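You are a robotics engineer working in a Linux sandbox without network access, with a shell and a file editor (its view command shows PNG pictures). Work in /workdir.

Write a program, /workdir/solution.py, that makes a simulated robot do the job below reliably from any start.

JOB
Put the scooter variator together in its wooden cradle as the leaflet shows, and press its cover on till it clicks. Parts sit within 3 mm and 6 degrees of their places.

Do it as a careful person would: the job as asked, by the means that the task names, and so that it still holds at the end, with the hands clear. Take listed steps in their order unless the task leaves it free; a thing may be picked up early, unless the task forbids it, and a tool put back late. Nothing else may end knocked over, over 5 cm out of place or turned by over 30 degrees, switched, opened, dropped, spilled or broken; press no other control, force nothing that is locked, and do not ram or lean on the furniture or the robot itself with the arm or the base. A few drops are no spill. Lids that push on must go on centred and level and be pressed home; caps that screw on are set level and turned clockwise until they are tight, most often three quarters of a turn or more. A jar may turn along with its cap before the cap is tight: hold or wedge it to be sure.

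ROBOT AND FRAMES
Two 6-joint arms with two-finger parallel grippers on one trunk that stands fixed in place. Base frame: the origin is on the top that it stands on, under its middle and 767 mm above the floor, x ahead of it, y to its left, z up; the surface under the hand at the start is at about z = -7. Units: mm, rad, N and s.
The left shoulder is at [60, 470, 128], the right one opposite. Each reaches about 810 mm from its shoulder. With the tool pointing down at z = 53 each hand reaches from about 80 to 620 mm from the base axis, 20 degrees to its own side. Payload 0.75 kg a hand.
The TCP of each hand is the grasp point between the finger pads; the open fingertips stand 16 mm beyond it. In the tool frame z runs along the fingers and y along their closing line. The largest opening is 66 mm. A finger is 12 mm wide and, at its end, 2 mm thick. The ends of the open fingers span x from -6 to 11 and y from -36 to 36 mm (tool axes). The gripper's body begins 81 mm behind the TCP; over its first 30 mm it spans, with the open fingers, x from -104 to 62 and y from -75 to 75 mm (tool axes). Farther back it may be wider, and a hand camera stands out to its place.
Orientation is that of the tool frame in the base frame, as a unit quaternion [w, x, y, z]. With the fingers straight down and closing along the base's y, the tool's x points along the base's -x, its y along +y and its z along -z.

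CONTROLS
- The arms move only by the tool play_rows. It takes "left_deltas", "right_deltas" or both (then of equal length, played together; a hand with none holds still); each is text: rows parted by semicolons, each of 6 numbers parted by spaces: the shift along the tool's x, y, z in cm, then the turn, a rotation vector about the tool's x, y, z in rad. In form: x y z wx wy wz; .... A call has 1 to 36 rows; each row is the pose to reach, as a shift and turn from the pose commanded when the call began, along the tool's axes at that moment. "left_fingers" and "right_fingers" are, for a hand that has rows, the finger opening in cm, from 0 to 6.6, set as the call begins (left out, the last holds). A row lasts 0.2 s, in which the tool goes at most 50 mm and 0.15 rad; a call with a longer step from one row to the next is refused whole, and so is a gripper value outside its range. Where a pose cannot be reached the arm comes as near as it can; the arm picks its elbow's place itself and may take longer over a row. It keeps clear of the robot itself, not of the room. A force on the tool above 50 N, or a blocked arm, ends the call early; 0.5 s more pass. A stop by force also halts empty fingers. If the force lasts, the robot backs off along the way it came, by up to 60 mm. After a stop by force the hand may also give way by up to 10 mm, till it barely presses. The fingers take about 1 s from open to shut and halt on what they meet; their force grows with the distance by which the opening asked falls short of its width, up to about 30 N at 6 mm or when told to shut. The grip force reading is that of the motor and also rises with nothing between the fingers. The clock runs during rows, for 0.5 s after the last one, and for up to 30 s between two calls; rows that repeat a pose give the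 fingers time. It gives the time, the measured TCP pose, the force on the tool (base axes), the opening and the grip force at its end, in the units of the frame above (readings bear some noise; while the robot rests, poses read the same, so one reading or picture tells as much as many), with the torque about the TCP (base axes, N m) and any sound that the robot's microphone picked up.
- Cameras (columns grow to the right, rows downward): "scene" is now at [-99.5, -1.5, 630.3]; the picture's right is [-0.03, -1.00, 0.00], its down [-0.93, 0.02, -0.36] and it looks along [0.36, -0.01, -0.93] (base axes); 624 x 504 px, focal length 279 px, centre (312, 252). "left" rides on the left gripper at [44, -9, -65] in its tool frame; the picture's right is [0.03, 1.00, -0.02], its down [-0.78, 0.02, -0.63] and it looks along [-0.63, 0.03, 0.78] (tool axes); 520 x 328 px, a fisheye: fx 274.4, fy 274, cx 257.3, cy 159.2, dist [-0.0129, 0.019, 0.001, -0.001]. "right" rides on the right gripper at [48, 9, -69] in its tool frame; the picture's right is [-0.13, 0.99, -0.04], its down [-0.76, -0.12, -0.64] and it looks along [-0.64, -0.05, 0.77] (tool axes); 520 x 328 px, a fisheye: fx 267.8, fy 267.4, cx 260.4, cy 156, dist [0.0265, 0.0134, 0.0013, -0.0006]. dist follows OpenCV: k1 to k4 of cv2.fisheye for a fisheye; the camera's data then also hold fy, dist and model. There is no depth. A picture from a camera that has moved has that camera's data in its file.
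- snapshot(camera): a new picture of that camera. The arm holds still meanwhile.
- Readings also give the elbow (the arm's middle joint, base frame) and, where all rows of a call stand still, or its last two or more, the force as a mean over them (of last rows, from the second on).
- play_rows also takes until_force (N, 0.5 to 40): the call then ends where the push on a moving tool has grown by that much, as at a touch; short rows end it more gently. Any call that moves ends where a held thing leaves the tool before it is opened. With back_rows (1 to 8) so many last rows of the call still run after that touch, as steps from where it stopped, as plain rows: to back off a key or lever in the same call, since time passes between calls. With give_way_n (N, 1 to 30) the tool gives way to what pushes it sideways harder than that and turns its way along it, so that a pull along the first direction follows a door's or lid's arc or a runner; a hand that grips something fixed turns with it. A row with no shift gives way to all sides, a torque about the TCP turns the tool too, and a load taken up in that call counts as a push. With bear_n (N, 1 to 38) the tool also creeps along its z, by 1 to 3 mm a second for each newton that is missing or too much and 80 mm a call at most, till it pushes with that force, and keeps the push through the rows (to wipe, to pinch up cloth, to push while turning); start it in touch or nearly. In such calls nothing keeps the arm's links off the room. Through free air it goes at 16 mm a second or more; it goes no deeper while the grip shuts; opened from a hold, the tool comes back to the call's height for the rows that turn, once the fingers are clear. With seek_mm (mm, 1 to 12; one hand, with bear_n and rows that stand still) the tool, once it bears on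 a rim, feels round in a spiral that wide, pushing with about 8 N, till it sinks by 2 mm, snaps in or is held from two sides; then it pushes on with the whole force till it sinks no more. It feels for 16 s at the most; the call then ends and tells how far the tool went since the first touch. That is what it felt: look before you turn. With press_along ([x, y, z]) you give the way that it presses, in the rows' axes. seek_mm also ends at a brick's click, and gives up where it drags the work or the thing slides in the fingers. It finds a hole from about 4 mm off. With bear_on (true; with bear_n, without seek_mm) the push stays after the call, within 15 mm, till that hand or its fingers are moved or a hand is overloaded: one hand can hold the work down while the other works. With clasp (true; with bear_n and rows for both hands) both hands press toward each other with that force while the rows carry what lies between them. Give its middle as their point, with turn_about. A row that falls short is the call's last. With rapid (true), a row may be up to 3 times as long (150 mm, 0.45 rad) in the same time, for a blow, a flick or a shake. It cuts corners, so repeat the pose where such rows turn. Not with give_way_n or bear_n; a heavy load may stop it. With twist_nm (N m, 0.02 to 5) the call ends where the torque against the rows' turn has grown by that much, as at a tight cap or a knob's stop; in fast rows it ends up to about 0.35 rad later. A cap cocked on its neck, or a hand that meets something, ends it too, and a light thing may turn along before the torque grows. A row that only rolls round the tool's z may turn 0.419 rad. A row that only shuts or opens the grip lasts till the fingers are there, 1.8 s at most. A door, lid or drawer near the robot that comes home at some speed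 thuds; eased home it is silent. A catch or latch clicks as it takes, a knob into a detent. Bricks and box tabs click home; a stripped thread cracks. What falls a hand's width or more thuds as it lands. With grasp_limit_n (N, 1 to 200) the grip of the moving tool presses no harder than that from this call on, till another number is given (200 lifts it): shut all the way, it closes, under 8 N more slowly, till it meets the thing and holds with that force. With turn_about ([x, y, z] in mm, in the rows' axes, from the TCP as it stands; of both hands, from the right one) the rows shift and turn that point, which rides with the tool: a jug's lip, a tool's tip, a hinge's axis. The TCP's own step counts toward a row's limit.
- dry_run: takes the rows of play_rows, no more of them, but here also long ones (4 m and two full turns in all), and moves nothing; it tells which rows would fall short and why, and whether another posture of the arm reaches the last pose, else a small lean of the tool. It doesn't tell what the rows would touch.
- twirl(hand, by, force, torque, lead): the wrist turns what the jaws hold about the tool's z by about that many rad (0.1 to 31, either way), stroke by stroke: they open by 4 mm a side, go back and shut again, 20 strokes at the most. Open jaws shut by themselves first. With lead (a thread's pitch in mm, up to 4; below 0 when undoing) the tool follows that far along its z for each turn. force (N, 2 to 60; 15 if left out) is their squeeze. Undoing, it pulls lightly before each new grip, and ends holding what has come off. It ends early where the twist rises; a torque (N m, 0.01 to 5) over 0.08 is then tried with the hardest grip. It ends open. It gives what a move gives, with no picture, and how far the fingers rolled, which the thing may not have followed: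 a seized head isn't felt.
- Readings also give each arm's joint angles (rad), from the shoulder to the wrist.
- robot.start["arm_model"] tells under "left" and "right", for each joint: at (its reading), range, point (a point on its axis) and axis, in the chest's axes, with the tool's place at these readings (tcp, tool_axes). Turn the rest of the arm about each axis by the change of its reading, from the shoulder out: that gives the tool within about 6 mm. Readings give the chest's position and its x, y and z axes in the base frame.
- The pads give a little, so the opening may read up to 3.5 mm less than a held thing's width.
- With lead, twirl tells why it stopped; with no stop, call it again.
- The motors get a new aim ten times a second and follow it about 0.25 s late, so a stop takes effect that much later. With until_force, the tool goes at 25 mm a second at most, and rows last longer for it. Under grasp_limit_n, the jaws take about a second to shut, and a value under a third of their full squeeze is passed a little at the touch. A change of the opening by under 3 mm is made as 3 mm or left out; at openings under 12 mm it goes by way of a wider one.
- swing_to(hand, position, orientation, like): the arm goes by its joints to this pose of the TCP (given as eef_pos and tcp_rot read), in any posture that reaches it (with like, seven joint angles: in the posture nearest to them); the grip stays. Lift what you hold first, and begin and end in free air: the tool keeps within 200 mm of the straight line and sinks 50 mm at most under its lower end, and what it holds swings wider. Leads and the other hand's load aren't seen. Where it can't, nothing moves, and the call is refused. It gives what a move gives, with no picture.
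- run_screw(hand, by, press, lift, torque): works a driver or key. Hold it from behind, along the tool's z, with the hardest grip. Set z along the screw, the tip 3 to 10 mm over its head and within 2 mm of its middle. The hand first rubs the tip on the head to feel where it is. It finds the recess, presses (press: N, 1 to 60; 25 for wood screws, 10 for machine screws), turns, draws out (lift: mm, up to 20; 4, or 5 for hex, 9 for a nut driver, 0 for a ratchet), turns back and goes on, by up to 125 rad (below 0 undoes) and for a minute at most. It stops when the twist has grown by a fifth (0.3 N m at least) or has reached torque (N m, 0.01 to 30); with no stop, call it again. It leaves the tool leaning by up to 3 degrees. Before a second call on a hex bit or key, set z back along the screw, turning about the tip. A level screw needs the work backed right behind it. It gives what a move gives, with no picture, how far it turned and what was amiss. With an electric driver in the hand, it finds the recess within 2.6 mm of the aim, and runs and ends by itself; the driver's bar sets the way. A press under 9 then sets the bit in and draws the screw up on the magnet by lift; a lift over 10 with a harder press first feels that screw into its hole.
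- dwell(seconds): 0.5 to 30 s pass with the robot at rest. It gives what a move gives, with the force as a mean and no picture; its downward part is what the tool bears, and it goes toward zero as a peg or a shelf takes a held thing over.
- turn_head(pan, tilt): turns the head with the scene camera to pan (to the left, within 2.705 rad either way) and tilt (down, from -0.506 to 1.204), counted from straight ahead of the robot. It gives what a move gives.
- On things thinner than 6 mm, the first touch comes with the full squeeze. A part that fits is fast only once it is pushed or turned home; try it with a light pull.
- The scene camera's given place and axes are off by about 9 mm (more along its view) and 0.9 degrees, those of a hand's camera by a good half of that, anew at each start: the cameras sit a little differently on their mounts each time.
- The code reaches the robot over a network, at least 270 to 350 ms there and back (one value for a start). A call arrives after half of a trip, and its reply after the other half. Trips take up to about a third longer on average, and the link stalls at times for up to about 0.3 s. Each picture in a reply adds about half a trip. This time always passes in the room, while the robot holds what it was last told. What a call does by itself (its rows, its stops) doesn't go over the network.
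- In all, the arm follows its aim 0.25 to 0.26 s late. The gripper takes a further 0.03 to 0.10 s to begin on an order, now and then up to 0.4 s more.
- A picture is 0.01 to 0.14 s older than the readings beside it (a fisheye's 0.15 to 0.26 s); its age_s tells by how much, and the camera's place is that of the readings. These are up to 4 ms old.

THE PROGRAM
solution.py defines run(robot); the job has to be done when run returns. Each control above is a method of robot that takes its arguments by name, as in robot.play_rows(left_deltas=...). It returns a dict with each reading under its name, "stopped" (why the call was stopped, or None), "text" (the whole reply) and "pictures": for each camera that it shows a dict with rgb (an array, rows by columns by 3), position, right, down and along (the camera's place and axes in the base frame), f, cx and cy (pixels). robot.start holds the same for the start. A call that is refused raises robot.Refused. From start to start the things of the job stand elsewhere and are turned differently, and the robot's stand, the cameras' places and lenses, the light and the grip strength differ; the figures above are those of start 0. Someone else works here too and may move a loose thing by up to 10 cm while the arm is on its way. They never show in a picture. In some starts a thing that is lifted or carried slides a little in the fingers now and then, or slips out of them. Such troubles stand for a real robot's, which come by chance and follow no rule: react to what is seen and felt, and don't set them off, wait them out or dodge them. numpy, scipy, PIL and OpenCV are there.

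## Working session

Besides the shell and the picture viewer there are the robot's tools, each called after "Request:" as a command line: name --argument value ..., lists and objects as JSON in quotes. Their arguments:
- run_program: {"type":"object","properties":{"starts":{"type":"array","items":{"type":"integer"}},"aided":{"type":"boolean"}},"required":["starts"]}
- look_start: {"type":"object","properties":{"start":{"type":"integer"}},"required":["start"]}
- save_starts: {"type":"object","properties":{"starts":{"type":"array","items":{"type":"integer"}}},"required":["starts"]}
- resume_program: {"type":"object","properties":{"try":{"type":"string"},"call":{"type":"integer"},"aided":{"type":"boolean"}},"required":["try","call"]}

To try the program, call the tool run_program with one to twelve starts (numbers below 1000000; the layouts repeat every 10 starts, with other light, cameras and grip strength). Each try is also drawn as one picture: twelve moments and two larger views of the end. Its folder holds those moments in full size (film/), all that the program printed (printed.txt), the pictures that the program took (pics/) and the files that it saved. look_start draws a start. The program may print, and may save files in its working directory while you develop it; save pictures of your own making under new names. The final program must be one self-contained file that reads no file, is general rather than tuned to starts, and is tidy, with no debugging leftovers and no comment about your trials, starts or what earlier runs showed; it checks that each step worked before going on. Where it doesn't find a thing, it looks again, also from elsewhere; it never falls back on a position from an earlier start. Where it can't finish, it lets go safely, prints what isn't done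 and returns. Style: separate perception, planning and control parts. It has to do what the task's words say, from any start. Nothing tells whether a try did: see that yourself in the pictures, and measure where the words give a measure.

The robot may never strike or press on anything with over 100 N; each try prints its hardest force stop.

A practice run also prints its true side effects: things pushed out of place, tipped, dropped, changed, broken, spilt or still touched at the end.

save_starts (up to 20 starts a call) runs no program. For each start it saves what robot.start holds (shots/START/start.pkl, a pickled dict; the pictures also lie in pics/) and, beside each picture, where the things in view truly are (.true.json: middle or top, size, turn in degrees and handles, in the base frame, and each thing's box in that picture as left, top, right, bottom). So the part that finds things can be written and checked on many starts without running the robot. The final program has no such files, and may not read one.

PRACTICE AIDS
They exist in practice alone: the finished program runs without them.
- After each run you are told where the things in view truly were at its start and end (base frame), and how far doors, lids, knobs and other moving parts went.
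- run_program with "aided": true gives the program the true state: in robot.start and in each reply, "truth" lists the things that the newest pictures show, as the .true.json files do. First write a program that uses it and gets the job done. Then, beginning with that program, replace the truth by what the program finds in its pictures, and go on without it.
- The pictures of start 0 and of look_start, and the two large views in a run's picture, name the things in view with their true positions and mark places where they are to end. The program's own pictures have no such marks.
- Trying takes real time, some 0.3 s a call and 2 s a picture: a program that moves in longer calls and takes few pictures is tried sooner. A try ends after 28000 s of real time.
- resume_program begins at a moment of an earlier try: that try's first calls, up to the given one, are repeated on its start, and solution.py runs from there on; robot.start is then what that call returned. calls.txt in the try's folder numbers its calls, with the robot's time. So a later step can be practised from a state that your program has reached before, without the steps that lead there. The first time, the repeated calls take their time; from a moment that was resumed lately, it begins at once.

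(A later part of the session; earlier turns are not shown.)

View /tmp/a.png

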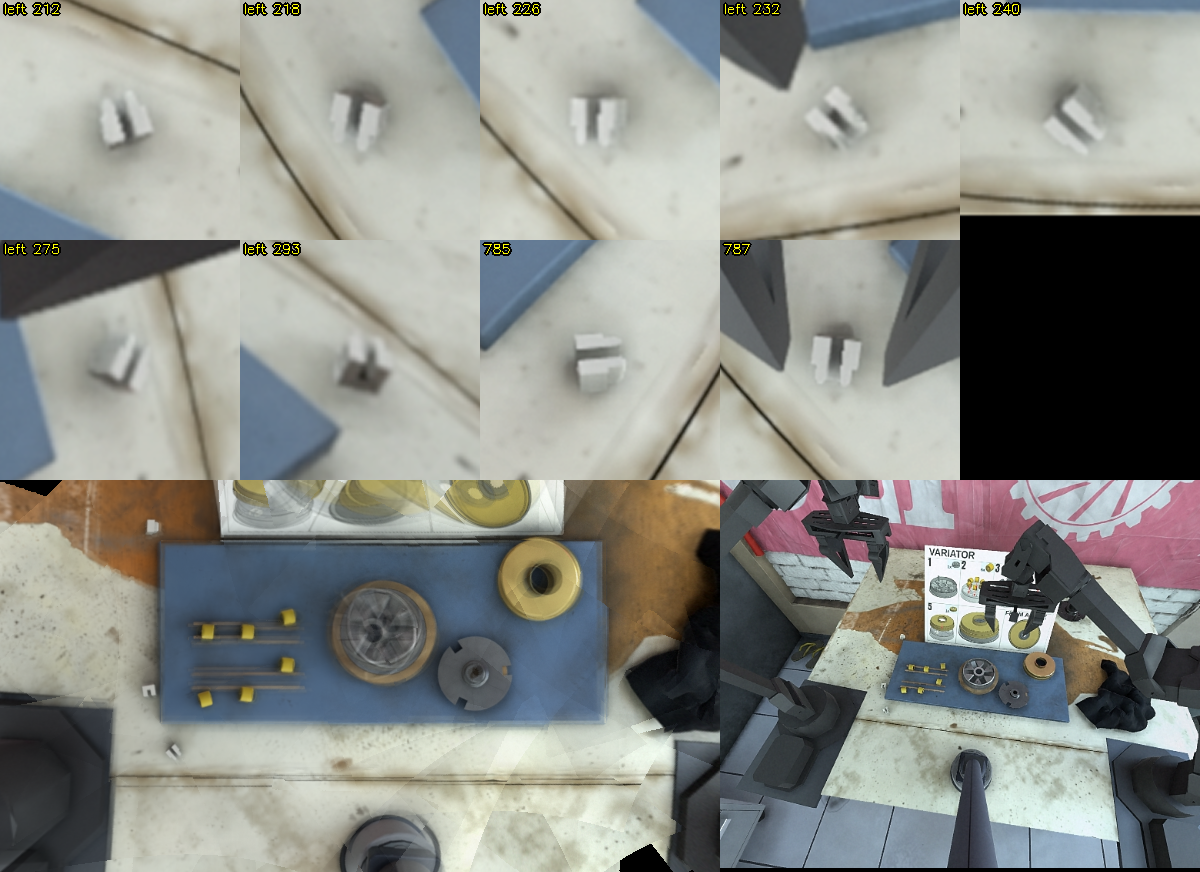

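```bash
cd /workdir && wc -l src/* && cat src/70_job.py
```

```text
   33 src/00_head.py
  105 src/10_geometry.py
  351 src/15_shapes.py
  137 src/20_views.py
  102 src/25_fit.py
   98 src/28_bench.py
  167 src/30_calibration.py
  150 src/35_find.py
   89 src/40_assembly.py
  137 src/50_plan.py
   96 src/55_transfer.py
  164 src/60_arm.py
  349 src/70_job.py
 1978 total
# ======================================================================================
# Control: the job
# ======================================================================================

class Job:
    def __init__(self, robot):
        self.robot, self.bench, self.move = robot, None, None
        self.arms = {hand: Arm(robot, hand) for hand in HANDS}
        self.arm, self.surveys, self.setbacks = self.arms["left"], 0, 0

    @property
    def planner(self):
        rigs = sorted((arm.rig for arm in self.arms.values()), key=lambda rig: rig is not self.arm.rig)
        return Planner(rigs, self.bench, self.setbacks)

    @property
    def clicked(self):
        return any(arm.heard_click for arm in self.arms.values())

    # ---- getting about

    def travel(self, goal, opening=None):
        arm = self.arm
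        route = plan_route(arm.rig, self.bench, arm.pose, goal, max(arm.opening, opening or 0), arm.load)
        if route is None:
            raise Setback(f"the {arm.hand} hand found no free way")
        arm.follow(route, opening)

    def park(self):
        self.travel(parking_pose(self.arm.rig), WIDE)

    def use(self, hand):
        if hand != self.arm.hand:
            self.park()
            self.arm = self.arms[hand]

    # ---- looking

    def look_from(self, poses):
        views = []
        for pose in poses:
            with suppress(Setback):
                self.travel(pose, WIDE)
                views.append(self.arm.look())
        return views

    def look_at(self, point, nearest=135):
        """Three views of a point; the hand that is at work takes them unless it is too far off."""
        if length(point - self.arm.chain.shoulder) > 620:
            self.use(min(HANDS, key=lambda hand: length(point - self.arms[hand].chain.shoulder)))
        nearest += 10 * (self.setbacks % 3)
        views = self.look_from(plan_looks(self.arm.rig, self.bench, self.arm.pose, point, nearest))
        if len(views) < 2:
            raise Setback(f"the {self.arm.hand} hand found no place to look from")
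        return views

    def survey(self):
        views = []
        for hand in reversed(HANDS):
            self.use(hand)
            views += self.look_from(plan_survey(self.arm.rig, self.bench, self.surveys))
        self.surveys += 1
        return views

    def sight_board(self):
        """Finds the board roughly with the head camera; if need be with the hands aside and the head turned."""
        picture = self.robot.start["pictures"]["scene"]
        for pan, tilt in ((0.0, 1.2), (0.0, 0.9), (0.4, 1.1), (-0.4, 1.1), (0.0, 1.05)):
            if board := find_board([View(picture)], 5.0):
                return board
            for arm in self.arms.values():
                arm.follow(straight(arm.pose, parking_pose(arm.rig), 30))
            self.robot.turn_head(pan=pan, tilt=tilt)
            picture = self.robot.snapshot(camera="scene")["pictures"]["scene"]
        raise Unfinished("the parts board was not found")

    def prepare(self):
        """Calibrates the arms and finds the board, the pulley and the parts."""
        for arm in self.arms.values():
            arm.anchor()
        bench = self.bench = Bench(self.sight_board(), [arm.chain.shoulder for arm in self.arms.values()])
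        views = []
        while bench.pulley is None:
            try:
                views += self.survey()
                calibrate(views, bench)
                bench.board = measure_board(bench, views)
                bench.pulley = find_pulley(bench, views)
            except Setback as setback:
                if self.note(setback) > 2:
                    raise Unfinished(setback) from None
        take_stock(bench, views)
        LOG('prepared',len(bench.loose),'scale %.3f'%bench.pulley.scale)

    def search(self, shape):
        """Looks the whole bench over again."""
        views = self.survey()
        self.bench.move_board(measure_board(self.bench, views))
        take_stock(self.bench, views)
        if self.bench.missing(shape) > 0:
            self.review(shape)

    def review(self, shape):
        """Checks the pulley, and the parts of one shape in it."""
        views = self.look_at(self.bench.pulley.position)
        if not (shape is COVER and track_cover(self.bench, views)):
            track_pulley(self.bench, views)
        check_seats(self.bench, shape, views)
        LOG('  review',len(self.bench.fitted),TRUTH(shape.name));SHOW('review',views[-1],self.bench.pulley,*self.bench.fitted[::-1])

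    def examine(self, part):
        """Takes a close look at a loose part, to learn on which face it lies."""
        bench = self.bench
        bench.loose.remove(part)
        ground = np.r_[part.position[:2], bench.level(part.position)]
        views = self.look_at(part.position)
        part = locate(part.shape, part.scale, ground, views, bench.others(part), 10)
        LOG('  examined',bench.board.to_own(part.position),part.pose[2,:3],'%.2f'%part.match);SHOW('examined',views[-1],part)
        if part.match < FOUND:
            raise Setback(f"the {part.shape.name} is not where it was expected")
        bench.loose.append(part)
        return part

    # ---- handling parts

    def grip(self, move):
        """Takes a last look from above, and shuts the fingers on the part."""
        self.use(move.rig.hand)
        arm, bench, self.move = self.arm, self.bench, move
        self.travel(shift(z=HOVER) @ move.grasp, move.opening)
        views, near = [arm.look()], bench.others(move.part)
        part = sweep([move.part], views, level_offsets(5, 1), 1.0, near)[0]
        part = fit(part, views, (2, 2, 0.3, 0, 0, 0.1), blockers=near)
        LOG('  hover',untwist(inverse(move.part.pose)@part.pose)*K6,'%.2f'%part.match);SHOW('hover',views[0],part)
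        bench.forget(move.part)
        if part.match < min(SURE, 0.8 * move.part.match):
            raise Setback(f"the {part.shape.name} is no longer where it was")
        grasp = part.pose @ inverse(move.part.pose) @ move.grasp
        arm.follow(straight(arm.pose, shift(z=18) @ grasp, 7))
        arm.creep(Fingers.tips, tips_of(grasp), 3.5)
        arm.set_fingers(0)
        LOG('  grip %.1f'%(arm.opening-move.width),untwist(inverse(grasp)@arm.pose)*K6)
        if not -3.5 < arm.opening - move.width < 1.5:
            raise Setback(f"the fingers missed the {part.shape.name}")
        hold = inverse(grasp) @ part.pose
        hold[[0, 2], 3] = apply(inverse(arm.pose), part.position)[[0, 2]]
        arm.load = part.at(hold)

    def carry(self, goal, height):
        self.arm.rise(20)
        self.travel(shift(z=height) @ goal @ inverse(self.arm.load.pose))

    def let_go(self):
        arm = self.arm
        arm.load = None
        if arm.opening < WIDE - 4:
            arm.set_fingers(arm.opening + 4)
        if (height := self.bench.pulley.position[2] + 45 - tips_of(arm.pose)[2]) > 5:
            arm.rise(min(height, 35))

    def lay_down(self, goal):
        """Sets the held part down until it touches."""
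        self.carry(goal, 20)
        arm = self.arm
        arm.creep(arm.load.position, goal[:3, 3] - 1.5 * Z, 3.5)
        self.bench.loose.insert(0, arm.load.at(goal))
        SHOW('laid',arm.look(),arm.load.at(arm.pose@arm.load.pose))
        self.let_go()

    def work_loose(self, move):
        """Rocks a wedged roller out from between the rails, like a cork, and lays it on them."""
        self.grip(move)
        arm = self.arm
        pose = shift(z=6) @ arm.pose
        for _ in range(4):
            arm.follow(plan_rocking(arm.rig, self.bench, pose, arm.load.at(pose @ arm.load.pose)))
            SHOW('rocked',arm.look(),arm.load.at(arm.pose@arm.load.pose))
            if arm.burden() < 4.5:
                self.lay_down(move.goal)
                return self.review(ROLLER)
        arm.creep(arm.load.position, move.part.position)
        self.let_go()
        raise Setback("a roller is stuck between the rails")

    def line_up(self, seat):
        """Looks at the held part and the pulley under it, and squares the part with its seat."""
        arm, bench = self.arm, self.bench
        view = arm.look()
        held = sight_load(arm.load, view)
        pulley = fit(bench.pulley, [view], (1, 1, 0.1, 0, 0, 0.01), blockers=[held, *bench.fitted])
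        LOG('  held',(held.position-apply(arm.pose,arm.load.position))@arm.pose[:3,:3],untwist(inverse(arm.pose)@held.pose@inverse(arm.load.pose))[3:]/DEG,'%.2f'%held.match,'pulley',(pulley.position-bench.pulley.position)[:2],'%.2f'%(untwist(inverse(bench.pulley.pose)@pulley.pose)[5]/DEG),'%.2f'%pulley.match);SHOW('held',view,held,pulley,*bench.fitted)
        if held.match < FOUND:
            raise Setback(f"the {held.shape.name} has shifted in the fingers")
        if held.shape.count > 1:        # the large parts hide the pulley
            if pulley.match < FOUND:
                raise Setback("the pulley is no longer where it was")
            seat = pulley.pose @ inverse(bench.pulley.pose) @ seat
        arm.load = held.at(inverse(arm.pose) @ held.pose)
        arm.follow(straight(arm.pose, shift(z=HOVER - 7) @ seat @ inverse(arm.load.pose), 5))
        return seat

    def lower(self, goal):
        """Lowers the held part into its seat; where it catches, it is lifted and tried a little aside."""
        arm = self.arm
        for aside in 0.7 * np.array([0 * X, -X, X, Y, -Y]):
            seat = self.line_up(goal)
            left = arm.creep(arm.load.position, apply(seat, aside))
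            LOG('  down left %.1f'%left,REL(self.bench.pulley,arm.load.at(arm.pose@arm.load.pose)));SHOW('down',arm.look(),arm.load.at(arm.pose@arm.load.pose),self.bench.pulley,*self.bench.fitted)
            if left < 3:
                return
            arm.rise(max(5, HOVER - left))
        raise Setback(f"the {arm.load.shape.name} doesn't go into its seat")

    def hook(self, goal):
        """Lowers the cover aslant and draws its low side up to the pulley's rim, which centres it."""
        arm, middle = self.arm, goal[:3, 3] + 8.5 * Z
        outward, low_side, _ = arm.axes
        self.line_up(shift(*middle + 1.5 * low_side) @ turn(outward, -6 * DEG) @ pose_of(goal[:3, :3]))
        left = arm.creep(arm.load.position, middle + 1.5 * low_side)
        arm.sidle(arm.load.position, middle - 1.2 * low_side)
        LOG('  down left %.1f'%left,REL(self.bench.pulley,arm.load.at(arm.pose@arm.load.pose)));SHOW('down',arm.look(),arm.load.at(arm.pose@arm.load.pose),self.bench.pulley,*self.bench.fitted)

    def insert(self, move):
        self.grip(move)
        self.carry(move.goal, HOVER)
        (self.hook if move.part.shape is COVER else self.lower)(move.goal)
        self.bench.fitted.append(move.part.at(move.goal))
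        self.let_go()
        self.review(move.part.shape)

    # ---- the steps

    def advance(self, shape):
        """Brings a loose part into its seat, or a step nearer to that."""
        bench = self.bench
        parts = [part for part in bench.loose if part.shape is shape]
        if not parts:
            return self.search(shape)
        part = min(parts, key=lambda part: (not bench.on_pulley(part), bench.wedges(part)))
        if not part.match or shape is SLIDE and not bench.on_pulley(part):
            part = self.examine(part)
        if bench.wedges(part) and (move := self.planner.unwedging(part)):
            LOG('unwedge',bench.board.to_own(part.position),DESCRIBE(move))
            self.work_loose(move)
        elif not bench.wedges(part) and (move := self.planner.fitting(part)):
            LOG('insert',shape.name,bench.board.to_own(part.position),DESCRIBE(move))
            if move.rig is not self.arm.rig or not bench.fitted:
                seat = inverse(bench.pulley.pose) @ move.goal
                self.use(move.rig.hand)
                track_pulley(bench, self.look_at(bench.pulley.position))
                move.goal = bench.pulley.pose @ seat
            self.insert(move)
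        elif not bench.wedges(part) and (move := self.planner.turning(part)):
            LOG('turn',shape.name,bench.board.to_own(part.position),DESCRIBE(move),bench.board.to_own(move.goal[:3,3]),move.goal[2,:3])
            self.grip(move)
            self.lay_down(move.goal)
        else:
            bench.forget(part)
            raise Setback(f"no hand can take hold of a {shape.name}")

    def press_cover(self, shape):
        """Takes the seated cover by its neck and pushes it straight down till it clicks."""
        if self.bench.free_seats(shape):
            return self.advance(shape)
        cover = self.bench.fitted[-1]
        if not (move := self.planner.transfer(cover, [cover.pose])):
            raise Setback("no hand can press the cover")
        self.grip(move)
        self.bench.fitted.append(cover)
        self.arm.load = None
        self.arm.press()
        self.let_go()
        self.review(shape)
        if not self.clicked:
            raise Setback("the cover has not clicked")

    def recover(self, shape):
        """Puts back what the hand holds, and looks afresh at the pulley and the place of the setback."""
        spot = tips_of(self.arm.pose)
        if self.arm.load and self.arm.opening > 8:
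            self.lay_down(self.move.part.pose)
        else:
            self.let_go()
        self.review(shape)
        if self.bench.missing(shape) > 0:
            spot[2] = self.bench.level(spot)
            with suppress(Setback):
                take_stock(self.bench, self.look_at(spot, 190), spot)
            LOG('  looked round; missing',self.bench.missing(shape))

    def note(self, setback):
        LOG('SETBACK',setback)
        self.setbacks += 1
        return self.setbacks

    def persist(self, step, shape, done):
        """Repeats a step until it is done, recovering from setbacks."""
        trouble = None
        for _ in range(8 + 4 * shape.count):
            try:
                if trouble:
                    self.recover(shape)
                trouble = None
                CHECKPOINT(self)
                if done():
                    return
                step(shape)
            except Setback as setback:
                trouble = setback
                self.note(setback)
        raise Unfinished(trouble or f"a {shape.name} was not found or would not stay in its seat")

    def assemble(self):
        if self.bench is None: #DEV
         self.prepare()
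        for shape in ORDER:
            self.persist(self.advance, shape, lambda: not self.bench.free_seats(shape))
        self.persist(self.press_cover, COVER, lambda: self.clicked and not self.bench.free_seats(COVER))

    def withdraw(self):
        """Sets down what is held and takes the hand clear."""
        with suppress(Setback):
            if self.arm.load:
                self.lay_down(self.move.part.pose)
        with suppress(Setback):
            if self.arm.load:
                self.arm.creep(Fingers.tips, np.r_[tips_of(self.arm.pose)[:2], self.bench.table], 5)
        with suppress(Setback):
            if self.move:
                self.let_go()
        with suppress(Setback):
            if self.bench:
                self.park()

    def left_to_do(self):
        counts = {shape: len(self.bench.free_seats(shape)) if self.move else shape.count for shape in ORDER}
        steps = [f"fit {count} x {shape.name}" for shape, count in counts.items() if count]
        return ", ".join(steps + ["press the cover on"] * (not self.clicked))


def run(robot):
    job = RESUME(robot)
    try:
        job.assemble()
        print("The variator is together, and its cover has clicked.")
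    except (Unfinished, robot.Refused) as reason:
        print(f"Stopped, as {reason}. Not done: {job.left_to_do()}.")
    finally:
        job.withdraw()
```

```bash
cd /workdir && cat src/60_arm.py
```

```text
# ======================================================================================
# Control: the arms
# ======================================================================================

class Arm:
    """Moves one hand through true tool poses.

    Friction makes each joint trail its aim by a nearly fixed angle, so the aims lead the wanted
    angles by that much; the leads are learnt from where the joints come to rest.
    """

    def __init__(self, robot, hand):
        self.robot, self.hand, self.rig = robot, hand, Rig(robot.start, hand)
        self.chain = self.rig.chain
        self.sag, self.slack = np.array([0, 12, 6, 0, 0, 0]) / 1000, np.array([2.5, 12, 8, 2, 2.5, 2]) / 1000
        self.load, self.heard_click = None, False
        self.read(robot.start)
        self.aim = self.joints

    @property
    def pose(self):
        return self.rig.tool_pose(self.joints)

    @property
    def axes(self):
        """Outward, to the left and up, as seen from the arm."""
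        return turn(Z, -self.joints[0])[:3, :3]

    @property
    def upward_force(self):
        return self.reply[f"{self.hand}_wrist_force"][2]

    def listen(self, reply):
        self.heard_click |= any(word in str(reply.get("heard")) for word in ("snap", "click"))
        return reply

    def read(self, reply):
        """Takes in a reply; the joint angles are sharpened with the finer readings of the tool."""
        self.reply, self.opening = self.listen(reply), reply[f"{self.hand}_gripper_width"]
        joints = np.array(reply[f"{self.hand}_joint angles"])[self.chain.used] * self.chain.signs
        rotation = Rotation.from_quat(np.roll(reply[f"{self.hand}_tcp_rot"], -1)).as_matrix()
        to_tool, noise = inverse(self.chain.forward(joints)), np.repeat([0.1, 0.0007], 3)
        miss = untwist(to_tool @ pose_of(rotation, reply[f"{self.hand}_eef_pos"])) / noise
        nudges = np.eye(6) * 0.0005
        slopes = np.array([untwist(to_tool @ self.chain.forward(joints + nudge)) for nudge in nudges]) / noise
        self.joints = joints + nudges @ np.linalg.solve(slopes @ slopes.T + np.eye(6), slopes @ miss)

    def anchor(self):
        """Commands the present pose outright, so that later rows count from a known pose."""
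        self.aim, pose = self.joints, self.chain.forward(self.joints)
        orientation = np.roll(Rotation.from_matrix(pose[:3, :3]).as_quat(), 1)
        self.read(self.robot.swing_to(hand=self.hand, position=pose[:3, 3].tolist(), orientation=orientation.tolist(),
                                      like=[float(angle) for angle in self.reply[f"{self.hand}_joint angles"]]))

    def play(self, aims, opening=None):
        """Plays joint aims as rows; steps that are too long for one row are divided."""
        rows = []
        for before, after in itertools.pairwise([self.aim, *aims]):
            step = untwist(inverse(self.chain.forward(before)) @ self.chain.forward(after))
            rows += list(np.linspace(before, after, int(max(length(step[:3]) / 48, length(step[3:]) / 0.146)) + 2)[1:])
        options = {} if opening is None else {f"{self.hand}_fingers": float(np.clip(opening, 0, WIDE)) / 10}
        for batch in np.array_split(rows, (len(rows) + 35) // 36):
            to_tool = inverse(self.chain.forward(self.aim))
            steps = [untwist(to_tool @ self.chain.forward(aim)) / (10, 10, 10, 1, 1, 1) for aim in batch]
            options[f"{self.hand}_deltas"] = "; ".join(" ".join(f"{v:.6f}" for v in step) for step in steps)
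            self.read(self.robot.play_rows(**options))
            self.aim = batch[-1]
            if self.reply["stopped"] or "out of reach" in self.reply["text"]:
                reason = self.reply["stopped"] or "a pose was out of reach"
                self.anchor()
                raise Setback(f"the {self.hand} arm stopped: {reason}")

    def follow(self, poses, opening=None):
        """Goes through poses in free air, a row each."""
        reached, ways, aims = self.joints, np.zeros(6), []
        for pose in poses:
            step = self.rig.joints_for(pose) - reached
            moving = np.abs(step) > 0.001
            reached, ways = reached + step * moving, np.where(moving, np.sign(step), ways)
            aims.append(reached - self.sag + ways * self.slack)
        self.play(aims + aims[-1:], opening)
        miss = np.clip(self.joints - aims[-1] - self.sag + ways * self.slack, -0.012, 0.012) * np.abs(ways)
        self.sag += miss * (0.1, 0.5, 0.4, 0.1, 0.1, 0.1)
        self.slack = np.maximum(self.slack - 0.1 * miss * ways, 0)

    def rise(self, height, step=7):
        self.follow(straight(self.pose, shift(z=height) @ self.pose, step))

    def nudge(self, move):
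        """Shifts the command; unlike a change of its orientation, that hardly shakes the hand."""
        self.play([self.chain.solve(shift(*move) @ self.chain.forward(self.aim))])

    def creep(self, point, goal, step=2.5):
        """Lowers a point of the tool frame to goal in small steps, steering it along the plumb line.

        Ends early where the hand is held up with a few newtons; returns the height left.
        """
        axes = self.axes
        miss, free_forces = axes @ (apply(self.pose, point) - goal), [8.0]
        side, level = np.sign(self.aim[0] - self.joints[0]), miss[2]
        for _ in range(int(level / step) + 12):
            if miss[2] < 0.5:
                break
            stride = min(step, max(level, 0))
            level -= stride
            sideways = -0.6 * miss[1] * (abs(miss[1]) > 0.25)
            if sideways * side < 0:
                side, sideways = -side, sideways - side
            sink = np.clip(0.6 * (miss[2] - level) + 0.4 * stride, 1.1, 1.3 * step)
            self.nudge(axes.T @ np.clip((-0.35 * miss[0], sideways, -sink), -10, 10))
            before, miss = miss[2], axes @ (apply(self.pose, point) - goal)
            LOG('      creep',miss,'sink %.1f'%sink,self.reply[self.hand+'_wrist_force'])
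            if before - miss[2] > 0.6 * sink:
                free_forces.append(self.upward_force)
            elif self.upward_force > max(2.0, np.median(free_forces)) + 4.5:
                break
        return miss[2]

    def sidle(self, point, goal):
        """Turns at the waist alone, which keeps the height, till a point of the tool frame is abreast of goal."""
        for _ in range(4):
            left = (goal - apply(self.pose, point)) @ self.axes[1]
            LOG('      sidle',self.axes@(apply(self.pose, point)-goal),self.reply[self.hand+'_wrist_force'])
            if abs(left) < 0.6:
                break
            self.nudge(np.sign(left) * max(abs(left), 1.1) * self.axes[1])

    def draw(self, unladen):
        """Pulls lightly upward till nothing holds the load back; unladen is the force read on a free rise."""
        for _ in range(4):
            self.rise(9, 3)
            LOG('  burden',unladen,self.upward_force,tips_of(self.pose))
            if self.upward_force > unladen - 3.5:
                return True
            for _ in range(20):
                self.read(self.robot.dwell(seconds=10))
                LOG('      dwell',self.upward_force,tips_of(self.pose),self.opening)
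                if self.upward_force > unladen - 3.5:
                    break
        return False

    def press(self, most=40.0):
        """Pushes straight down, harder and harder, till just after a click is heard."""
        for _ in range(30):
            if length(self.reply[f"{self.hand}_wrist_force"]) > most:
                break
            last = self.heard_click
            self.nudge(-2.5 * Z)
            LOG('      press',tips_of(self.pose),self.reply[self.hand+'_wrist_force'])
            if last:
                break
        for _ in range(30):
            if self.upward_force < 8:
                break
            self.nudge(min(6.0, self.upward_force / 4) * Z)

    def set_fingers(self, opening):
        self.play([self.aim], opening)

    def look(self):
        picture = self.listen(self.robot.snapshot(camera=self.hand))["pictures"][self.hand]
        return View(picture, self.rig, self.joints, self.opening)
```

```bash
cd /workdir && cat src/55_transfer.py src/50_plan.py
```

```text
@dataclass
class Transfer:
    """A way to move a part: the hand, its pose and opening for the grasp, and the part's pose at the end."""
    rig: Rig
    part: Thing
    grasp: np.ndarray
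    width: float
    opening: float
    goal: np.ndarray


def grasps(part, grips):
    """Tool poses that pinch a part between opposite sides, with the width between them."""
    for (axis, width, depth), side, pitch in itertools.product(grips, (1, -1), range(-40, 49, 8)):
        across = side * part.pose[:3, :3] @ axis
        if abs(across[2]) < 0.5:
            down = unit(across * across[2] - Z)
            rotation = pose_of(np.c_[np.cross(across, down), across, down]) @ turn(Y, pitch * DEG)
            if part.shape is ROLLER:
                tips = part.position + depth * rotation[:3, 2]
            else:
                tips = part.to_base(part.shape.pinch * Z) + (4 * length(rotation[:2, 2]) - depth) * Z
            yield shift(*tips) @ rotation @ shift(*-Fingers.tips), width * part.scale


def strain(rig, pose, lean=52 * DEG):
    """How awkward a working pose is: tilted, or near the end of the arm's range."""
    if -pose[2, 2] < np.cos(lean) or abs(pose[2, 1]) > 0.5:
        return np.inf
    room = min(rig.room(pose), rig.room(shift(z=1.5 * HOVER) @ pose))
    return 4 * (1 + pose[2, 2]) + 3 * max(0, 0.6 - room) if room > 0.1 else np.inf


class Planner:
    """Chooses how to move a part. The first rig is preferred; after setbacks the choice is varied."""

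    def __init__(self, rigs, bench, setbacks=0):
        self.rigs, self.bench = rigs, bench
        self.variety, self.random = min(0.1 * setbacks, 0.5), np.random.default_rng(setbacks)

    def transfer(self, part, goals, grips=None, lean=52 * DEG):
        """The easiest way to bring a part to one of the goal poses, or None; lean limits the tilt there."""
        def cramp(pose, opening):
            gap = clearance(self.bench, pose, fingers_at(opening), [part])
            return 0.3 * max(0, 3 - gap) if gap > 0.6 else np.inf

        best, least = None, np.inf
        starts = [(strain(rig, grasp) + 0.3 * rank + self.random.uniform(0, self.variety), rig, grasp, width)
                  for rank, rig in enumerate(self.rigs) for grasp, width in grasps(part, grips or part.shape.grips)]
        for cost, rig, grasp, width in sorted(starts, key=lambda start: start[0]):
            if cost >= least:
                break
            more, opening = min((cramp(grasp, width + spare) + 2 / spare, width + spare) for spare in (4.0, 9.0))
            hold = inverse(part.pose) @ grasp
            for goal in goals if cost + more < least else ():
                total = cost + more + 1.5 * strain(rig, goal @ hold, lean)
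                if total < least and (total := total + cramp(goal @ hold, width + 3)) < least:
                    best, least = Transfer(rig, part, grasp, width, opening, goal), total
        return best

    def fitting(self, part):
        """A move into a free seat. Rollers are let go just above it, as the fingers don't fit the channel."""
        shape = part.shape
        goals = [shift(z=3 * (shape is ROLLER)) @ seat @ twin
                 for seat in self.bench.free_seats(shape) for twin in shape.twins]
        choices = [shape.grips[:1], [ROLLER.shallow_grip]] if shape is ROLLER else [shape.grips]
        return next(filter(None, (self.transfer(part, goals, grips, 26 * DEG) for grips in choices)), None)

    def turning(self, part):
        """A move to a free spot: one that rights the part if possible, else one that prepares for that."""
        spots = self.bench.free_spots(part)
        if move := self.righting(part, spots):
            return move
        goals = self.rests(part, spots[:2], part.shape.rests)
        moves = filter(None, (self.transfer(part, [goals[k]]) for k in self.random.permutation(len(goals))))
        for move in itertools.islice(moves, 12):
            if self.fitting(part.at(move.goal)) or self.righting(part.at(move.goal), spots):
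                return move
        return self.transfer(part, goals)

    def righting(self, part, spots):
        """A move that turns a part toward its proper face; it may fall the last few degrees."""
        merit = part.shape.uprightness
        rests = [rest for rest in part.shape.rests if merit(rest) > merit(part.pose) + 0.1]
        moves = (self.transfer(part, self.rests(part, spots, rests, short * DEG)) for short in (4, 10, 16))
        return next(filter(None, moves), None) if rests else None

    @staticmethod
    def rests(part, spots, rests, short=0.0):
        """Poses on the spots, each that angle short of the turn from the part's present face to a rest."""
        poses = [rest @ twin for rest in rests[::2] for twin in part.shape.twins]
        return [shift(*spot + part.scale * pose[:3, 3])
                @ turn(np.cross(pose[:3, :3] @ part.pose[2, :3], Z), short) @ pose_of(pose[:3, :3])
                for spot in spots for pose in poses]


# ======================================================================================
# Planning
# ======================================================================================

WIDE = 66.0                             # the largest finger opening
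HOVER = 32.0                            # the height from which parts are picked up and put in
fingers_at = cache(Fingers)
OPEN_HAND = fingers_at(WIDE)
SIGHT_LINE = unit(np.array([-0.52, 0.0, 0.85]))     # from a hand camera, past the fingertips


def hand_pose(tips, yaw, pitch=0.0, roll=0.0):
    """The tool pose with its fingertips at a point; a positive pitch turns the camera downward."""
    return shift(*tips) @ turn(Z, yaw) @ turn(Y, np.pi + pitch) @ turn(X, roll) @ shift(*-Fingers.tips)


def parking_pose(rig):
    return hand_pose(rig.chain.shoulder + (230, 0, 45), 0)


def tips_of(pose):
    return apply(pose, Fingers.tips)


def clearance(bench, pose, fingers, ignore=()):
    """The gap between the hand and anything else, less an allowance that grows toward the wrist."""
    allowance = 0.04 * (Fingers.tips[2] - fingers.surface[:, 2])
    return (bench.distance(apply(pose, fingers.surface), ignore) - allowance).min()


def straight(start, goal, step):
    """Poses that take the fingertips along a line, ending with goal."""
    spin, way = untwist(inverse(start) @ goal)[3:], tips_of(goal) - tips_of(start)
    count = int(max(length(way) / step, length(spin) / min(0.12, step / 100))) + 1
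    return [pose_of(start[:3, :3], tips_of(start) + way * k / count) @ turn(spin, k / count)
            @ shift(*-Fingers.tips) for k in range(1, count + 1)]


def crossing(rig, start, goal):
    """Like straight, but the hand turns the way that its joints allow."""
    first, last, way = rig.joints_for(start), rig.joints_for(goal), tips_of(goal) - tips_of(start)
    shares = np.linspace(0, 1, 9)
    spin = max(length(untwist(inverse(a) @ b)[3:]) for a, b in
               itertools.pairwise(rig.tool_pose(first + (last - first) * share) for share in shares))
    shares = np.linspace(0, 1, int(max(length(way) / 30, spin * 8 / 0.135)) + 2)[1:]
    return [pose_of(rig.tool_pose(first + (last - first) * share)[:3, :3], tips_of(start) + way * share)
            @ shift(*-Fingers.tips) for share in shares]


def playable(rig, poses):
    joints = np.array([rig.joints_for(pose) for pose in poses])
    rooms = [rig.chain.room(angles) for angles in joints]
    return min(rooms) >= min(0, rooms[0]) and np.abs(np.diff(joints, axis=0)).max(initial=0) < 0.6


def plan_route(rig, bench, start, goal, opening, load=None):
    """The lowest safe way up, across and down to goal; load is a held thing, in the tool frame.

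    Where the hand has no room to turn on that way, it does so high over its own side of the board.
    """
    fingers, shoulder, top = Fingers(opening), rig.chain.shoulder, max(tips_of(start)[2], tips_of(goal)[2])

    def gap(pose):
        carried = [bench.distance(apply(pose, load.to_base(load.shape.edges[::3, :3]))).min()] if load else []
        return min([clearance(bench, pose, fingers), *carried])

    def in_the_open(pose):
        spot = bench.board.to_base((-15, 150 * np.sign(shoulder[1]), 120))
        swing = turn(Z, heading(spot - shoulder) - heading(tips_of(pose) - shoulder))
        return shift(*spot) @ swing @ shift(*-tips_of(pose)) @ pose

    best, widest = None, min(1.0, gap(start) - 2)
    ways = [([], more) for more in (-np.inf, -60, -30, 0, 15, 30, 50, 80, 120)]
    for detour, more in ways + [([in_the_open(start), in_the_open(goal)], more) for more in (0, 40, 80)]:
        up, over = (shift(z=max(0, top + more - tips_of(pose)[2])) @ pose for pose in (start, goal))
        across = [pose for pair in itertools.pairwise([up, *detour, over]) for pose in crossing(rig, *pair)]
        route = [*straight(start, up, 20)[:-1], up, *across[:-1], over, *straight(over, goal, 20)]
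        if playable(rig, [start, *route]) and (narrowest := min(map(gap, [up, *across]))) > widest + len(detour):
            best, widest = route, narrowest
        if widest > 9:
            break
    return best


def viewpoint(rig, target, distance, yaw, pitch, roll=0.0):
    """The tool pose from which the camera sees target between the open fingers."""
    rotation = hand_pose((0, 0, 0), yaw, pitch, roll)[:3, :3]
    return pose_of(rotation, target - rotation @ (rig.mount[:3, 3] * (1, 0, 1) + SIGHT_LINE * distance))


def usable(rig, bench, pose, gap=12):
    return rig.room(pose) > 0.12 and clearance(bench, pose, OPEN_HAND) > gap


def plan_survey(rig, bench, variant=0):
    """Viewpoints that show this hand's side of the bench from many directions."""
    side = np.sign(rig.chain.shoulder[1])
    spots = [(40, 330), (-60, 300), (-170, 240), (-50, 180), (50, 200), (60, 70), (-30, 60), (-160, 110),
             (-140, -20), (-50, 130), (-150, 190), (0, 260), (-110, 280), (70, 320)]
    poses = []
    for index, (x, y) in enumerate(spots):
        target = apply(bench.board.pose, (x, y if side > 0 else -0.8 * y, 0))
        phase = index / (len(spots) - 1)
        wish = np.array([(phase - 0.5) * 4.2 * side * (-1) ** variant, (0.45, 0.0, 0.25)[(index + variant) % 3],
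                         (-0.3, 0.3)[index % 2], 215])
        options = wish + grid(np.arange(-1.5, 1.6, 0.25), (0, -0.2, 0.2), (0, -wish[2]), (0, 30))
        for yaw, pitch, roll, distance in options[np.argsort(np.abs(options - wish) @ (1, 2, 2, 0.01))]:
            pose = viewpoint(rig, target, distance, heading(target - rig.chain.shoulder) + yaw, pitch, roll)
            if usable(rig, bench, pose, 35) and apply(pose, OPEN_HAND.surface)[:, 2].min() > bench.table + 95:
                poses.append(pose)
                break
    return poses


def plan_looks(rig, bench, start, target, nearest, count=3):
    """Viewpoints that show a point from different sides, with little travel between them."""
    options = []
    for distance, yaw, pitch, roll in grid(nearest + np.array([0, 30, 70]), np.arange(12) * 30 * DEG,
                                           (-0.3, 0.0, 0.3, 0.6), (-0.4, 0.0, 0.4)):
        pose = viewpoint(rig, target, distance, yaw, pitch, roll)
        sight = unit(apply(pose, rig.mount[:3, 3]) - target)
        if rig.room(pose) > 0.12 and sight[2] > 0.6:
            options.append((pose, sight, rig.joints_for(pose), distance / 150 + abs(sight[2] - 0.83)))
    poses, sights, joints = [], [], rig.joints_for(start)
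    subjects = [part for part in bench.parts if part.distance(target) < 5]
    while options and len(poses) < count:
        options.sort(key=lambda option: min([0.8, *(angle_between(option[1], s) for s in sights)])
                     - option[3] - 0.08 * length(option[2] - joints))
        while options:
            pose, sight, reached, _ = options.pop()
            line = target + np.outer(range(25, 120, 5), sight)
            if usable(rig, bench, pose) and bench.distance(line, subjects).min() > 5:
                poses, sights, joints = [*poses, pose], [*sights, sight], reached
                break
    return poses
```

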